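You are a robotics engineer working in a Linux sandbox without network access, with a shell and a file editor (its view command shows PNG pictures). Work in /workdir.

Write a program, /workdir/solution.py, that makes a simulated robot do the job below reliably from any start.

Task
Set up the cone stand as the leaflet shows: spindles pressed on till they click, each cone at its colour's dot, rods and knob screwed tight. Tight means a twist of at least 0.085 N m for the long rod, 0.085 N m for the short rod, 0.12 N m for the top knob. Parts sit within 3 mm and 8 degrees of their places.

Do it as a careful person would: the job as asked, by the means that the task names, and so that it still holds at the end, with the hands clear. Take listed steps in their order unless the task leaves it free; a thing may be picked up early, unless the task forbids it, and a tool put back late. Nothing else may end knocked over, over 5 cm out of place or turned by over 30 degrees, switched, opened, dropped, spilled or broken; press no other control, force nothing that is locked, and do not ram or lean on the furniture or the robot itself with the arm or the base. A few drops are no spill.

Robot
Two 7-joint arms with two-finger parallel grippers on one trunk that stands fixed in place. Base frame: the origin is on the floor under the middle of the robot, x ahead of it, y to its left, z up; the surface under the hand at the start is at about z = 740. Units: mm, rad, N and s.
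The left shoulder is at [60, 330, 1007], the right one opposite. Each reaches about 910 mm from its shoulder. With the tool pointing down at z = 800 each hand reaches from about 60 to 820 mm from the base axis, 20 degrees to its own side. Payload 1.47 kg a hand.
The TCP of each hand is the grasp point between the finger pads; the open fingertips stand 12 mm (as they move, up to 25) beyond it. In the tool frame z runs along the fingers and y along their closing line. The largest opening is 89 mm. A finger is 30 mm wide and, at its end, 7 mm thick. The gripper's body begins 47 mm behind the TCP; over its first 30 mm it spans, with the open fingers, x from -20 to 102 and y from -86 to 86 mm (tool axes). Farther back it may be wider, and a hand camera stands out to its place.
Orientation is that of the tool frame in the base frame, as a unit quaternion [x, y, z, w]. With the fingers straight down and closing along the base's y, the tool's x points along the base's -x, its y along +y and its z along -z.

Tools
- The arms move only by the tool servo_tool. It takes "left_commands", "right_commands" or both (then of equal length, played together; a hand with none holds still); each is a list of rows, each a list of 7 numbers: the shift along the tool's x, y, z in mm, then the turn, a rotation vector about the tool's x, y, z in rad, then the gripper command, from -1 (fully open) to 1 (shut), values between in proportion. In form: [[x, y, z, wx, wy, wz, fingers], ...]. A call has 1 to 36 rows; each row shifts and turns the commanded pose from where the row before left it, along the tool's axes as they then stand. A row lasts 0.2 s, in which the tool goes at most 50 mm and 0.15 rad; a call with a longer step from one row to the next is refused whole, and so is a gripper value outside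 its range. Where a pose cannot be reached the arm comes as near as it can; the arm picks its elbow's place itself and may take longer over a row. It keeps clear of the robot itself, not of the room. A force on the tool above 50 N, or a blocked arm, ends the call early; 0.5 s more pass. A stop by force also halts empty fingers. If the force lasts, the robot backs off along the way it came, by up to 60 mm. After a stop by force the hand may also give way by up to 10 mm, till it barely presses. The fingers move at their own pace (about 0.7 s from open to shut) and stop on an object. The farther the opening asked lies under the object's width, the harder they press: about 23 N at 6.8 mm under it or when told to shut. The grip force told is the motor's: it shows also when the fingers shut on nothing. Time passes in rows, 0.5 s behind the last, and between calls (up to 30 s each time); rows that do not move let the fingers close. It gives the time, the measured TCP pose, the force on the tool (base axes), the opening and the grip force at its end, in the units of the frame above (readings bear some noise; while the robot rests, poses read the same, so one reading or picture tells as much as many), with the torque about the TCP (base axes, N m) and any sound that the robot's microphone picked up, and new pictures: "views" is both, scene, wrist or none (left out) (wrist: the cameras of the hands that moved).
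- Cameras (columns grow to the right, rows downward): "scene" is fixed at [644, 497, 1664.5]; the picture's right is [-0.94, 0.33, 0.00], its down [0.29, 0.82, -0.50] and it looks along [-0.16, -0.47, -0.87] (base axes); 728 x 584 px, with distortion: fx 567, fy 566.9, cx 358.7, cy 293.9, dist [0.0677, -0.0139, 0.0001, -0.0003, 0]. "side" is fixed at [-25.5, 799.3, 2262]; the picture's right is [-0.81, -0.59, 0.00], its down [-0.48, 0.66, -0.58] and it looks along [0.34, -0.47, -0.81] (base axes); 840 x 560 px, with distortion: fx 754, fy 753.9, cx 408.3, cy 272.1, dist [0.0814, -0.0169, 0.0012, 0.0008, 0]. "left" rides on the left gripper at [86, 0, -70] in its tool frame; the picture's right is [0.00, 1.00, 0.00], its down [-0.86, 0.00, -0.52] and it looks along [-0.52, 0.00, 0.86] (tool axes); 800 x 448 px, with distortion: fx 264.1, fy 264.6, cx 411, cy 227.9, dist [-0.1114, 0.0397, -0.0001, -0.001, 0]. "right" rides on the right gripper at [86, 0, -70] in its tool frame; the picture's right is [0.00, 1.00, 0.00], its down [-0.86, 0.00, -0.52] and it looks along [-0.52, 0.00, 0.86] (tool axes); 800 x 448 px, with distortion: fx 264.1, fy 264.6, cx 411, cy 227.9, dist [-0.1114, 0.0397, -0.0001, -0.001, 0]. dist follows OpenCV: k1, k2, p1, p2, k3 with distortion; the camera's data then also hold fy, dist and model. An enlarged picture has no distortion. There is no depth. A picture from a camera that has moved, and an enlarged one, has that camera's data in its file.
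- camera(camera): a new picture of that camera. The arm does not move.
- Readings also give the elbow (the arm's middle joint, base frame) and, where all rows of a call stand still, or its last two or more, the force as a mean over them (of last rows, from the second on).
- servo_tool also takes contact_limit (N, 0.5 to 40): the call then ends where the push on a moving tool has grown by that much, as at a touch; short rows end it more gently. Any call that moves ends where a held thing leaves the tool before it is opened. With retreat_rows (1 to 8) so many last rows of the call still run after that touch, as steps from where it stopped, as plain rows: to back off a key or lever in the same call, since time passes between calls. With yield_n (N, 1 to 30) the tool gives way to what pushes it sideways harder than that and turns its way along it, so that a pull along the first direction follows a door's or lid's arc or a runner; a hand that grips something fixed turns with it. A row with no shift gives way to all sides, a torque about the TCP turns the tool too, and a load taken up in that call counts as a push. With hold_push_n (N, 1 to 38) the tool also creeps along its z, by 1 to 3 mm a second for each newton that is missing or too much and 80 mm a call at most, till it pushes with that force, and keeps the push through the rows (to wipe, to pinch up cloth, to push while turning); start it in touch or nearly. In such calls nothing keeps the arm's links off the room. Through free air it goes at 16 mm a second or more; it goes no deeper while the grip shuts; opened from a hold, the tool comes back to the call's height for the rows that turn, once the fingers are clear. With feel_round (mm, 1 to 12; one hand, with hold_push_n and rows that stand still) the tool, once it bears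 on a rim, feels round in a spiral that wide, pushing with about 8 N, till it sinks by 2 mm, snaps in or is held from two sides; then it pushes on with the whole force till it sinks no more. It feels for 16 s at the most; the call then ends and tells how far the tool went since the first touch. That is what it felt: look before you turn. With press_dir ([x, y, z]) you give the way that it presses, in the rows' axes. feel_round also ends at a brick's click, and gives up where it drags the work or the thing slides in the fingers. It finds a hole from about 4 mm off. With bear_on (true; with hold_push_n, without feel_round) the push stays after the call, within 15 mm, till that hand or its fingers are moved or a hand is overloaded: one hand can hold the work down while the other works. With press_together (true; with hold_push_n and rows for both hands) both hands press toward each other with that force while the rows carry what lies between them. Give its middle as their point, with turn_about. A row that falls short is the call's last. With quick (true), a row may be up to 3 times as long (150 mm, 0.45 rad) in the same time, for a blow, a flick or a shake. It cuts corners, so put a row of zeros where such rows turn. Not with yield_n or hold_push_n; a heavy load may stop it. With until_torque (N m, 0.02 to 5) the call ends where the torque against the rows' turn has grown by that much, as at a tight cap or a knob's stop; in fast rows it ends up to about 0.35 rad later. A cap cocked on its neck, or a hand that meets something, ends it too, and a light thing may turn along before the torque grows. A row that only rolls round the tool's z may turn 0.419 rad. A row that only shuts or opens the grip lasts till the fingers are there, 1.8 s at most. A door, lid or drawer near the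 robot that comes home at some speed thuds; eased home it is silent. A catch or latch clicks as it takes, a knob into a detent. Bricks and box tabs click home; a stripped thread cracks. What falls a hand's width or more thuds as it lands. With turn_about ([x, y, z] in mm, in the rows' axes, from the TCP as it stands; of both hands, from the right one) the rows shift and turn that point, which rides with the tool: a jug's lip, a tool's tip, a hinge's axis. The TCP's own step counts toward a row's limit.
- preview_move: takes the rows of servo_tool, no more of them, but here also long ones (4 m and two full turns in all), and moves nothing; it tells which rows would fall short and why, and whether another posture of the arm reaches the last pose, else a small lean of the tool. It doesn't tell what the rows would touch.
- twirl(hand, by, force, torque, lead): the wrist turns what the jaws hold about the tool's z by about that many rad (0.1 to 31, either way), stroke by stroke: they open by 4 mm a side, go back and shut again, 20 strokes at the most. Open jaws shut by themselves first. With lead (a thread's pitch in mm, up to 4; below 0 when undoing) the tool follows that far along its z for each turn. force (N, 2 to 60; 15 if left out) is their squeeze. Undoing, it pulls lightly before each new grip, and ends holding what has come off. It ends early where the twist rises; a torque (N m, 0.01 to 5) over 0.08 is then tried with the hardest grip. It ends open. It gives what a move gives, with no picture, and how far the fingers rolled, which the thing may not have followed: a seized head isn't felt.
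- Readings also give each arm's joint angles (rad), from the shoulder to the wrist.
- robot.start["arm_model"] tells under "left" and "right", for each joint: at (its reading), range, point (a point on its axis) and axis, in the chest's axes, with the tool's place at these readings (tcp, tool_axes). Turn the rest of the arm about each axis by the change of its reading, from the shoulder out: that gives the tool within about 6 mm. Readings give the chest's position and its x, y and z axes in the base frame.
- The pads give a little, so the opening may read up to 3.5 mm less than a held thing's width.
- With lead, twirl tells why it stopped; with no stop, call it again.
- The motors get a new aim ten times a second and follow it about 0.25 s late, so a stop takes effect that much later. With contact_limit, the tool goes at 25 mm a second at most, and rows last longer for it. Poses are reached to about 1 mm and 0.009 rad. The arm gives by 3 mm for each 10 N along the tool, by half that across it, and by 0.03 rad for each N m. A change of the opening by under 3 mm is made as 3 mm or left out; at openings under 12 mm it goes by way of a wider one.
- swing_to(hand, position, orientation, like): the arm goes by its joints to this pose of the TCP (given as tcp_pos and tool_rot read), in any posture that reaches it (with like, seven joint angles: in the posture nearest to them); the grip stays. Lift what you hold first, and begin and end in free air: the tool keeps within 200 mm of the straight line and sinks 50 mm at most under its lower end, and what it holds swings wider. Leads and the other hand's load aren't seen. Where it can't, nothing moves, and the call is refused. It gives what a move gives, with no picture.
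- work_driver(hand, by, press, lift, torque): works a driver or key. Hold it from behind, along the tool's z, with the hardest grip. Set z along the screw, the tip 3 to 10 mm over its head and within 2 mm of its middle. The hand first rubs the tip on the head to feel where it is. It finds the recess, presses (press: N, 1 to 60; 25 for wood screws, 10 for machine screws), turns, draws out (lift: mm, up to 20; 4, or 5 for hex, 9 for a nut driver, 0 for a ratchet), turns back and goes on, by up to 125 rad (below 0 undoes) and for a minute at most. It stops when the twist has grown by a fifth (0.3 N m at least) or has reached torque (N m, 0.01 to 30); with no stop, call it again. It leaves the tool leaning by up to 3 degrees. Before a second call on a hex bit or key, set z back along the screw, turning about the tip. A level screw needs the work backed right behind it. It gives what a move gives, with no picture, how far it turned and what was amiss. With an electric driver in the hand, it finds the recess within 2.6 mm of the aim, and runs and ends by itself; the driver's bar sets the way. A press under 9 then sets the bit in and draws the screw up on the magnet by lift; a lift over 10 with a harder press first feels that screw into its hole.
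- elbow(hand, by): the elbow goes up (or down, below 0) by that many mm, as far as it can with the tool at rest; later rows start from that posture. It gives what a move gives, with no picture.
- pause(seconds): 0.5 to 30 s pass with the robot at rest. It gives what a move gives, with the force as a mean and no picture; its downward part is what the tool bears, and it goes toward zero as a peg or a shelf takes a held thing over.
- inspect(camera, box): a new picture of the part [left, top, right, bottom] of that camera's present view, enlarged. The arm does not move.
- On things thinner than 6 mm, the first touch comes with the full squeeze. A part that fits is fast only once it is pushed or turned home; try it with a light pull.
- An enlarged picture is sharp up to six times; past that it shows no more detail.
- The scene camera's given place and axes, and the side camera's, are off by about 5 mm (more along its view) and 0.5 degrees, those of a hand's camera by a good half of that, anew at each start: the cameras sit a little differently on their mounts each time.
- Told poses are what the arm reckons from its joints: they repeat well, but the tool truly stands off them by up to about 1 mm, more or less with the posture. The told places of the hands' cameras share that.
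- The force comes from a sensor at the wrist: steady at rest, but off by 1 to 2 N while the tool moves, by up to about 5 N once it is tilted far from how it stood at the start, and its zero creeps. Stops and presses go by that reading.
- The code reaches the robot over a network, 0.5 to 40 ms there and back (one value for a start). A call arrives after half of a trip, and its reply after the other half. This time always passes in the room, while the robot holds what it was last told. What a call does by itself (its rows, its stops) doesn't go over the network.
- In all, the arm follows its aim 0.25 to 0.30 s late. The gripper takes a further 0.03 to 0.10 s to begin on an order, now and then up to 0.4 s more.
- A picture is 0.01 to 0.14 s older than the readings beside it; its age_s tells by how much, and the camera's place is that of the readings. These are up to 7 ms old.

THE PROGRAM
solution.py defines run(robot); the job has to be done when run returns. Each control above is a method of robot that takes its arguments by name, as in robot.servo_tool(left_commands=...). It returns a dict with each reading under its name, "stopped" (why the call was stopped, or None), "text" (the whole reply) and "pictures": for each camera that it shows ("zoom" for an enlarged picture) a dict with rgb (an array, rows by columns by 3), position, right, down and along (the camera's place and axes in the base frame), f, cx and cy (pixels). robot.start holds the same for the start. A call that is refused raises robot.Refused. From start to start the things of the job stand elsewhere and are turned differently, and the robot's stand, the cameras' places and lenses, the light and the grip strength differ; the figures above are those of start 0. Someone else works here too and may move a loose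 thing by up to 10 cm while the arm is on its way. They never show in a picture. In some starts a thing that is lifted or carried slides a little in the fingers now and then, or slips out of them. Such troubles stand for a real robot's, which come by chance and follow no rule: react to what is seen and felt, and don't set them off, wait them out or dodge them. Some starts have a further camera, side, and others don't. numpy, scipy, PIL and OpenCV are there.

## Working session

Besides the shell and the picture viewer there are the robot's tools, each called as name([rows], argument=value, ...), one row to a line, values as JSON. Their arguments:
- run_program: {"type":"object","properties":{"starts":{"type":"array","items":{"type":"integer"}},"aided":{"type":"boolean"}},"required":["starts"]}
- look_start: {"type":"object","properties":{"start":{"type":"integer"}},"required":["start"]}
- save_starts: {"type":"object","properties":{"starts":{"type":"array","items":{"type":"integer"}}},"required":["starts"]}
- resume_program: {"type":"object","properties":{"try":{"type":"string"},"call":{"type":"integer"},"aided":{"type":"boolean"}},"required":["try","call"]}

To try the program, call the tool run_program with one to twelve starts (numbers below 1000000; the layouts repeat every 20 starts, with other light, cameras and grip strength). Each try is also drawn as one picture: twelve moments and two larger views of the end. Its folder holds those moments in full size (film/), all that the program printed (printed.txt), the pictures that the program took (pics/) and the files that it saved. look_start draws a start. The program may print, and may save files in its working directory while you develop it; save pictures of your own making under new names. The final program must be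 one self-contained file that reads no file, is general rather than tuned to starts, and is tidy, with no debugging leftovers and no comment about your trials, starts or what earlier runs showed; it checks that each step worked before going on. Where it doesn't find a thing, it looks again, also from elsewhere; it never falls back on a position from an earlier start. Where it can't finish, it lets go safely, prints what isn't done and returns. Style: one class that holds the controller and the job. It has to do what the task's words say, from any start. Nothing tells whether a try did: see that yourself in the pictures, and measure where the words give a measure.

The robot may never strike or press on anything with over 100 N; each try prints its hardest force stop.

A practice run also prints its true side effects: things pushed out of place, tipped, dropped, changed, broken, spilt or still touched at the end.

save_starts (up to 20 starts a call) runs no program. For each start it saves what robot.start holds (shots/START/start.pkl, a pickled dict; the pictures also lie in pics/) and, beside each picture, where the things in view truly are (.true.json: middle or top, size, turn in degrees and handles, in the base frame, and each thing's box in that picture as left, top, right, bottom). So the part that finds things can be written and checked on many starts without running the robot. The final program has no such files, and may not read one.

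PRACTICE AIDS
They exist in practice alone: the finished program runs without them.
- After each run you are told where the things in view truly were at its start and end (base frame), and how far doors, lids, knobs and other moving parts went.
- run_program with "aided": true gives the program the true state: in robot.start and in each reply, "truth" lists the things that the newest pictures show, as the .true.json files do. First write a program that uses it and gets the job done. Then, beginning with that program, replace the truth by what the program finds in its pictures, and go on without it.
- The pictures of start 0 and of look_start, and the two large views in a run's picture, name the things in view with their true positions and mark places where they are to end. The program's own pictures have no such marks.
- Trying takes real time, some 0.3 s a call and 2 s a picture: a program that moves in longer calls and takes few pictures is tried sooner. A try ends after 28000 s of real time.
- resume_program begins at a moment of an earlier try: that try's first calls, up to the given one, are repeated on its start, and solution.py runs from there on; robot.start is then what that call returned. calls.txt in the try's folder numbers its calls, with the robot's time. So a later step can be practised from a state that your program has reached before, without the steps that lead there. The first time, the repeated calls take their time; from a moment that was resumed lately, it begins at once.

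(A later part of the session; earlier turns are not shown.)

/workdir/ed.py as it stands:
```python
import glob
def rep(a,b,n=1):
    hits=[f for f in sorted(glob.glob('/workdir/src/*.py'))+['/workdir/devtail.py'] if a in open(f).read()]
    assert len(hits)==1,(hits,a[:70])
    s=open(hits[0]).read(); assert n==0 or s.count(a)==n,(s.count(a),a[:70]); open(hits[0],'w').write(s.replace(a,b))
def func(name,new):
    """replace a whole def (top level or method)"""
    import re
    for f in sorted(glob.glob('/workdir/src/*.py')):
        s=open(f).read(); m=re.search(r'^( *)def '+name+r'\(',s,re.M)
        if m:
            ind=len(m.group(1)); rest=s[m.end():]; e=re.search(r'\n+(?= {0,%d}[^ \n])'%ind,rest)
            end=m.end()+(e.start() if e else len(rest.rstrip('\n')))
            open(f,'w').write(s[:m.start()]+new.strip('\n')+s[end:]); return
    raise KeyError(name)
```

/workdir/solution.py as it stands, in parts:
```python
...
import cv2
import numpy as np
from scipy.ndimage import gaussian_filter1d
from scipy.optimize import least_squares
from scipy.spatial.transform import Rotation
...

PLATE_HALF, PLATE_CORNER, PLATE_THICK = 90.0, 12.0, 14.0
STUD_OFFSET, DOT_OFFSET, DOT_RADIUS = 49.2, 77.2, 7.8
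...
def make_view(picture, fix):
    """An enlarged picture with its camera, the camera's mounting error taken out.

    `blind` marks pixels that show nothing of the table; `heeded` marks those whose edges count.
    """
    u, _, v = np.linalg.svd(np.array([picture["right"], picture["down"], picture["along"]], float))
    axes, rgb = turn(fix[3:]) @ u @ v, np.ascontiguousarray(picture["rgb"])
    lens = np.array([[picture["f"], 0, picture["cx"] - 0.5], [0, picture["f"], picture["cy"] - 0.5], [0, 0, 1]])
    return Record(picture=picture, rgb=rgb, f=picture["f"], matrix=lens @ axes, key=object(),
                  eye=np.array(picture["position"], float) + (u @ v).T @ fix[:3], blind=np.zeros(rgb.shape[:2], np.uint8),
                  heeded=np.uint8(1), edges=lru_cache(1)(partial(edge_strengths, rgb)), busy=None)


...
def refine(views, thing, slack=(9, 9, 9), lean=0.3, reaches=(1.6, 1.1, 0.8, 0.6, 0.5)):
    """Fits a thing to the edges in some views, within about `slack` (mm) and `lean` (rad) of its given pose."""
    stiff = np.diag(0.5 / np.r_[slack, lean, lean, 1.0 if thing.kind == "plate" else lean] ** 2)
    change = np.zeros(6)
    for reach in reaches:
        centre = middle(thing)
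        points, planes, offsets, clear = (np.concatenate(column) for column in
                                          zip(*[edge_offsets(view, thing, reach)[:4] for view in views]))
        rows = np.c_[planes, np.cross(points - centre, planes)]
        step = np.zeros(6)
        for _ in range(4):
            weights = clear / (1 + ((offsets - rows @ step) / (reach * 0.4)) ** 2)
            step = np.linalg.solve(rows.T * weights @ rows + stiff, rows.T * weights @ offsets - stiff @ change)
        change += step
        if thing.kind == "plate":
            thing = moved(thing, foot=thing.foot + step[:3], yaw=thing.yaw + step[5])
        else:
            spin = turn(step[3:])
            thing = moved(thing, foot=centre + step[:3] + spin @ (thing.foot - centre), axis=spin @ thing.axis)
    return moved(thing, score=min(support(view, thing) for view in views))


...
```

```bash
cd /workdir && awk 'length>120 {print FILENAME":"FNR":"$0}' src/*.py | sed 's/^src\///'
```

```text
a_vision.py:47:    "ring": [(3.4, 9, 0), (3.4, 0, 1), (10.4, 0, 0), (11, 0.6, 0), (11, 17.4, 1), (10.4, 18, 0), (4.2, 18, 1), (3.4, 17, 0)],
a_vision.py:52:LIGHTNESS = {"spindle": (0.15, 1.5), "pad": (0, 0.45), "holder": (0.4, 2), "long rod": (0.15, 1.5), "short rod": (0, 0.4),
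a_vision.py:54:SURE = {"cone": 0.7, "ring": 0.7, "pad": 0.7, "holder": 0.66, "short rod": 0.66, "knob": 0.68, "long rod": 0.58, "spindle": 0.55}
a_vision.py:260:                  eye=np.array(picture["position"], float) + (u @ v).T @ fix[:3], blind=np.zeros(rgb.shape[:2], np.uint8),
a_vision.py:310:    return [(clear * np.clip((cos * np.float32(np.cos(t)) + sin * np.float32(np.sin(t)) - 0.6) / 0.3, 0, 1)).astype(np.uint8)
a_vision.py:355:    return (ticks[:, None, None] * np.array(first) + ticks[None, :, None] * np.array(second)).reshape(-1, 3).astype(float)
a_vision.py:429:    dots = [best_fit([view], [part("dot", place)], grid(4, 0.8), 0.8) for place in on_plate(plate, CORNERS * DOT_OFFSET)]
a_wfind.py:22:        strips.append(np.where(count > 0, np.take_along_axis(layers, (np.maximum(count - 1, 0) // 2)[None], 0)[0], np.nan))
a_wfind.py:72:    edge = np.vstack([np.linspace(a, b, int(np.linalg.norm(b - a) / 10) + 2) for a, b in zip(outline, np.roll(outline, 1, 0))])
a_wfind.py:130:    scores = [match(view, thing, np.zeros((1, 3)), tolerance + np.linalg.norm(thing.foot - view.eye) / view.f / 2, 200)[0]
a_wfind.py:145:    """The best places for a part in some poses, among cells of floor points. A cell that is partly hidden gets more views."""
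a_wfind.py:202:        colours = [shade(view, rgb) for view in near for rgb in [colour_at(view, skin(thing, view.eye))] if rgb is not None]
a_wfind.py:292:            if not poses or sum(fit.score > SURE[kind] + 0.15 * (kind == lost and rarity == 1) for fit in fits) >= count:
a_wfind.py:298:            fits += [settle(plain, guess, height_play(world, guess)) for guess in candidates(plain, poses, cells, 3 * count + 6)]
a_wfind.py:300:                rivals = [thing for thing in found + known + parts_on(world.plate) if overlap(fit, thing) or overlap(thing, fit)]
a_wfind.py:304:                beaten = [thing for thing in rivals if any(thing is other for other in found) and fit.score > thing.score + 0.1]
b_arm.py:78:    for width, inner, outer, low, high in ((15, 0, 7, 0, 16), (15, 0, 13, 16, 36), (13, 3, 22, 36, 48), (13, 0, 36, 48, 72)):
b_arm.py:142:        count = int(np.ceil(max(np.linalg.norm(b - a), 110 * (abs(b_roll - a_roll) + np.linalg.norm(tilt))) / step - 0.005))
b_arm.py:143:        stops += [(a + w * (b - a), turn(w * tilt) @ a_z, a_roll + w * (b_roll - a_roll)) for w in np.arange(1, count + 1) / max(count, 1)]
b_arm.py:160:    found = [[start, goal]] if np.linalg.norm((goal[0] - start[0])[:2]) < 60 or min(start[0][2], goal[0][2]) >= lowest else []
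b_arm.py:214:    return grasp(point_on(thing, height) - axes[:, 0] * aside * np.sign(lean), axes, grip.width, grip.room - narrow, np.inf)
b_arm.py:221:    return grasp(point_on(thing, cover), frame_about(-thing.axis) @ tool_down(spin, lean), width, width + 18 - narrow, cover)
b_arm.py:230:    """Across a lying part, the fingers hiding it up to `cover` from its foot; None where they can't get below its axis."""
b_arm.py:235:    centre[2] = max(min(centre[2], point_on(thing, np.clip(cover - FINGER_HALF, 0, SHAPES[thing.kind].length))[2]), floor + width / 2)
b_arm.py:239:    return grasp(centre + axes[:, 2] * depth / -axes[2, 2], axes, width, width + 14 - narrow, covered) if depth > 2 else None
b_arm.py:246:        return [(cost, partial(top_grasp, spin=spin, lean=tilt)) for cost, tilt in [(0, lean)] + others for spin in SPINS]
b_arm.py:248:        return [(6 * abs(tilt), partial(foot_grasp, spin=spin, lean=tilt)) for spin in SPINS for tilt in (0, -0.26, 0.26)]
b_arm.py:250:    covers = {grip.cover - 10, grip.cover - 6, grip.cover, max(grip.cover, grip.tips - 4), length / 2 + FINGER_HALF, length + 10}
b_arm.py:253:             + (abs(cover - grip.cover) / 6 if leaves_top_free(thing.kind, cover, pitch) else 10 + (cover < length / 2)),
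b_arm.py:255:            for way, pitch, rock, cover, lift in product((1, -1), pitches, rocks, covers, (0, 2.5, 4.5, 8)) if cover > 4]
b_arm.py:296:# twist (N m): the least that counts as tight, and what is aimed at. The rods get more than the knob, which turns them too.
c_base.py:29:        return np.array(self.now[hand + "_tcp_pos"], float), Rotation.from_quat(self.now[hand + "_tool_rot"]).as_matrix()
c_base.py:68:            position, axes = min(path, key=lambda p: np.linalg.norm(p[0] - told) + 200 * np.linalg.norm(p[1] - told_axes))
c_base.py:83:        rows = [[*map(float, np.r_[shift @ turn(rotation * i / count), rotation] / count), self.jaws[hand]] for i in range(count)]
c_base.py:116:        like[4:] = (0, 0, roll) if wrist_locks(like) else (like[4], like[5], np.clip(roll + wrapped(like[6] - roll), -3, 3))
c_base.py:130:        clouds += [on_plate(plate, grid(PLATE_HALF, 9)), on_plate(plate, np.vstack([CORNERS * STUD_OFFSET + 8 * UP, 10 * UP]))]
c_base.py:154:        detours = [centre + 150 * heading(a * DEG) for a in (90, 135, 180, 225, 270)] + [(here + position) / 2 - [130, 0, 0]]
c_base.py:201:        pixels = flat * (1 + lens["dist"][0] * square + lens["dist"][1] * square ** 2) * lens["f"] + [lens["cx"], lens["cy"]]
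c_base.py:205:        return self.view_of(hand, self.call("inspect", camera=hand, box=box)["pictures"]["zoom"], self.opening(hand), self.fix[hand])
c_base.py:211:        view.axes = Rotation.from_matrix(np.c_[picture["right"], picture["down"], picture["along"]] @ CAMERA_AXES).as_matrix()
d_job.py:17:        picture = self.call("inspect", camera=hand, box=[left, 0.0, left + 0.612 * columns, 0.612 * rows])["pictures"]["zoom"]
d_job.py:40:            for dx, dy, yaw in ((-170, 0, 20), (-20, 20, 50), (-30, -140, 90), (70, 0, 180), (-80, 40, 180), (-30, 150, 270)):
d_job.py:56:        seen = [[colour_name(200 * shade(view, rgb)) for view in views for rgb in [colour_at(view, place + circle(4, 8)[0])]
d_job.py:69:            further = [(0, -60, 0, 50), (0, 60, 0, 50), (-170, -130, -10, 20), (290, 100, 250, 240), (250, 70, 470, 370)]
d_job.py:71:                self.go_to_see(hand, world.plate.foot + [dx, dy * side, -10], world.plate.foot + [eye_dx, eye_dy * side, 320])
d_job.py:77:        world.easel = np.vstack([world.easel[:0]] + [easel_points(wall, world.plate.foot[2] - PLATE_THICK) for wall in world.walls])
d_job.py:119:            effort = max(strain(hand, *pose), strain(hand, pose[0] + UP * (entry + 14), pose[1]), strain(hand, *sighting))
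d_job.py:143:                room = min(clearance(grip.position, grip.axes, gap, None, cloud) for gap in (grip.room - narrow, grip.width))
d_job.py:144:                if cost + narrow / 4 + squeeze(room) < best[0] and clearance(grip.position, grip.axes, grip.room, None, world.easel) > 4:
d_job.py:145:                    above = min(clearance(hover + UP * height, grip.axes, grip.room - narrow, None, cloud) for height in range(0, 150, 25))
d_job.py:146:                    total = cost + narrow / 4 + squeeze(min(room, above - 2)) + 12 * (room < 0.5) if above > 3 else np.inf
d_job.py:161:            seating = self.plan_seating(hand, hold_of(sample_part, grip.position, grip.axes), step)[0] if may_fit else np.inf
d_job.py:200:            takes = [(strain(taker, grip.position, grip.axes), grip, style) for style in styles for grip in [style(thing)]]
d_job.py:244:                way = [clearance(position + share * shift, axes, self.opening(hand), None, cloud) for share in (0.3, 0.6, 1)]
d_job.py:247:            shifts = [axes @ shift for shift in ([0, 60, -25], [0, -60, -25], [0, 35, -35], [0, -35, -35], [50, 0, -25], [-40, 0, -25])]
d_job.py:287:        self.travel(taker, grip.position + thing.axis * (SHAPES[thing.kind].length - GRIPS[thing.kind].tips + 35), grip.axes)
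d_job.py:297:        """Sets a held part on a free spot of a tray or the table: standing if it's held from its top, else as it was."""
d_job.py:310:                    cost = strain(hand, position + 30 * UP, axes) + np.linalg.norm(spot[:2] - [450, 0]) / 60 - min(room, 45) / 15
d_job.py:315:        _, position, axes = min(options, key=lambda o: o[0] + squeeze(clearance(o[1], o[2], hold.width + 16, None, cloud)))
d_job.py:320:        world.loose.append(moved(thing, foot=thing.foot + UP * (position[2] - self.pose(hand)[0][2]), score=1.0, play=0.0))
d_job.py:383:            mate.cover = [self.in_hand(hand)] + [thing for thing in parts_on(self.world.plate) if thing.kind != mate.kind
d_job.py:398:        """Pushes straight down in small steps, against the arm's sideways give, till a click or some force; then eases off."""
d_job.py:415:            self.servo(hand, self.still(hand, 6), hold_push_n=20, feel_round=4, press_dir=(-self.pose(hand)[1][2]).tolist())
d_job.py:423:        """Turns on in small steps till the held part takes a twist, slips or turns freely again. Gives the greatest twist."""
d_job.py:473:        A part that stays too high is lifted off for another try; if it won't come off, it has caught on its thread or stud.
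d_job.py:569:        corners = sorted(zip(CORNERS, colours), key=lambda corner: -on_plate(self.world.plate, corner[0]) @ [1, -0.3, 0])
d_job.py:571:        return [part(kind, corner * STUD_OFFSET + UP * fit.seat, name=f"{kind} for the {colour} corner" if colour else kind,
d_job.py:573:                for kind, fit in FITS.items() for corner, colour in (corners if kind in AT_CORNERS else [(np.zeros(3), None)])]
d_job.py:607:        outer = [(thing, settle(views, thing, 0)) for thing in parts_on(plate) if thing.kind in ("cone", "ring", "knob")]
```

```bash
cd /workdir && rm -rf src_035 && cp -r src src_035 && cp solution.py sol_035.py && python3 - <<'EOF'
import glob,re
from ed import *
for f in glob.glob('src/*.py'):
    s=open(f).read().replace('np.linalg.norm(','norm(').replace('np.linalg.solve(','solve(').replace('np.linalg.svd(','svd(')
    open(f,'w').write(s)
rep('import numpy as np\n','import numpy as np\nfrom numpy.linalg import norm, solve, svd\n')
rep('PLATE_HALF, PLATE_CORNER, PLATE_THICK = 90.0, 12.0, 14.0','PLATE_HALF, PLATE_THICK = 90.0, 14.0')
EOF
grep -n ":2\]" src/*.py | grep "norm(" | sed 's/^src\///' | cut -c1-175
```

```text
b_arm.py:117:    inward = norm((position - WRIST_LENGTH * axes[:, 2] - shoulder(hand))[:2])
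b_arm.py:160:    found = [[start, goal]] if norm((goal[0] - start[0])[:2]) < 60 or min(start[0][2], goal[0][2]) >= lowest else []
c_base.py:152:                if not hold and norm(line - thing.foot[:2], axis=1).min() < 190]
d_job.py:84:                 if thing.kind != "pad" and 20 < norm((thing.foot - seat)[:2]) < 80]
d_job.py:130:        cloud = cloud[norm((cloud - thing.foot)[:, :2], axis=1) < 330]
d_job.py:153:        things = [thing for thing in things if norm((thing.foot - self.seat_of(step))[:2]) < 10] or things
d_job.py:182:                gaps.append((norm((points - other.foot)[:, :2], axis=1).min() - 2 * RING_RADIUS, other))
d_job.py:307:            room = norm((cloud - spot)[cloud[:, 2] < spot[2] + 120, :2], axis=1).min() - radius
d_job.py:310:                    cost = strain(hand, position + 30 * UP, axes) + norm(spot[:2] - [450, 0]) / 60 - min(room, 45) / 15
d_job.py:384:                                                 and norm((thing.foot - seat)[:2]) < 80]
d_job.py:521:            off, askew = norm((seen.foot - seat)[:2]), self.turn_to_place(step, seen.spoke)
```

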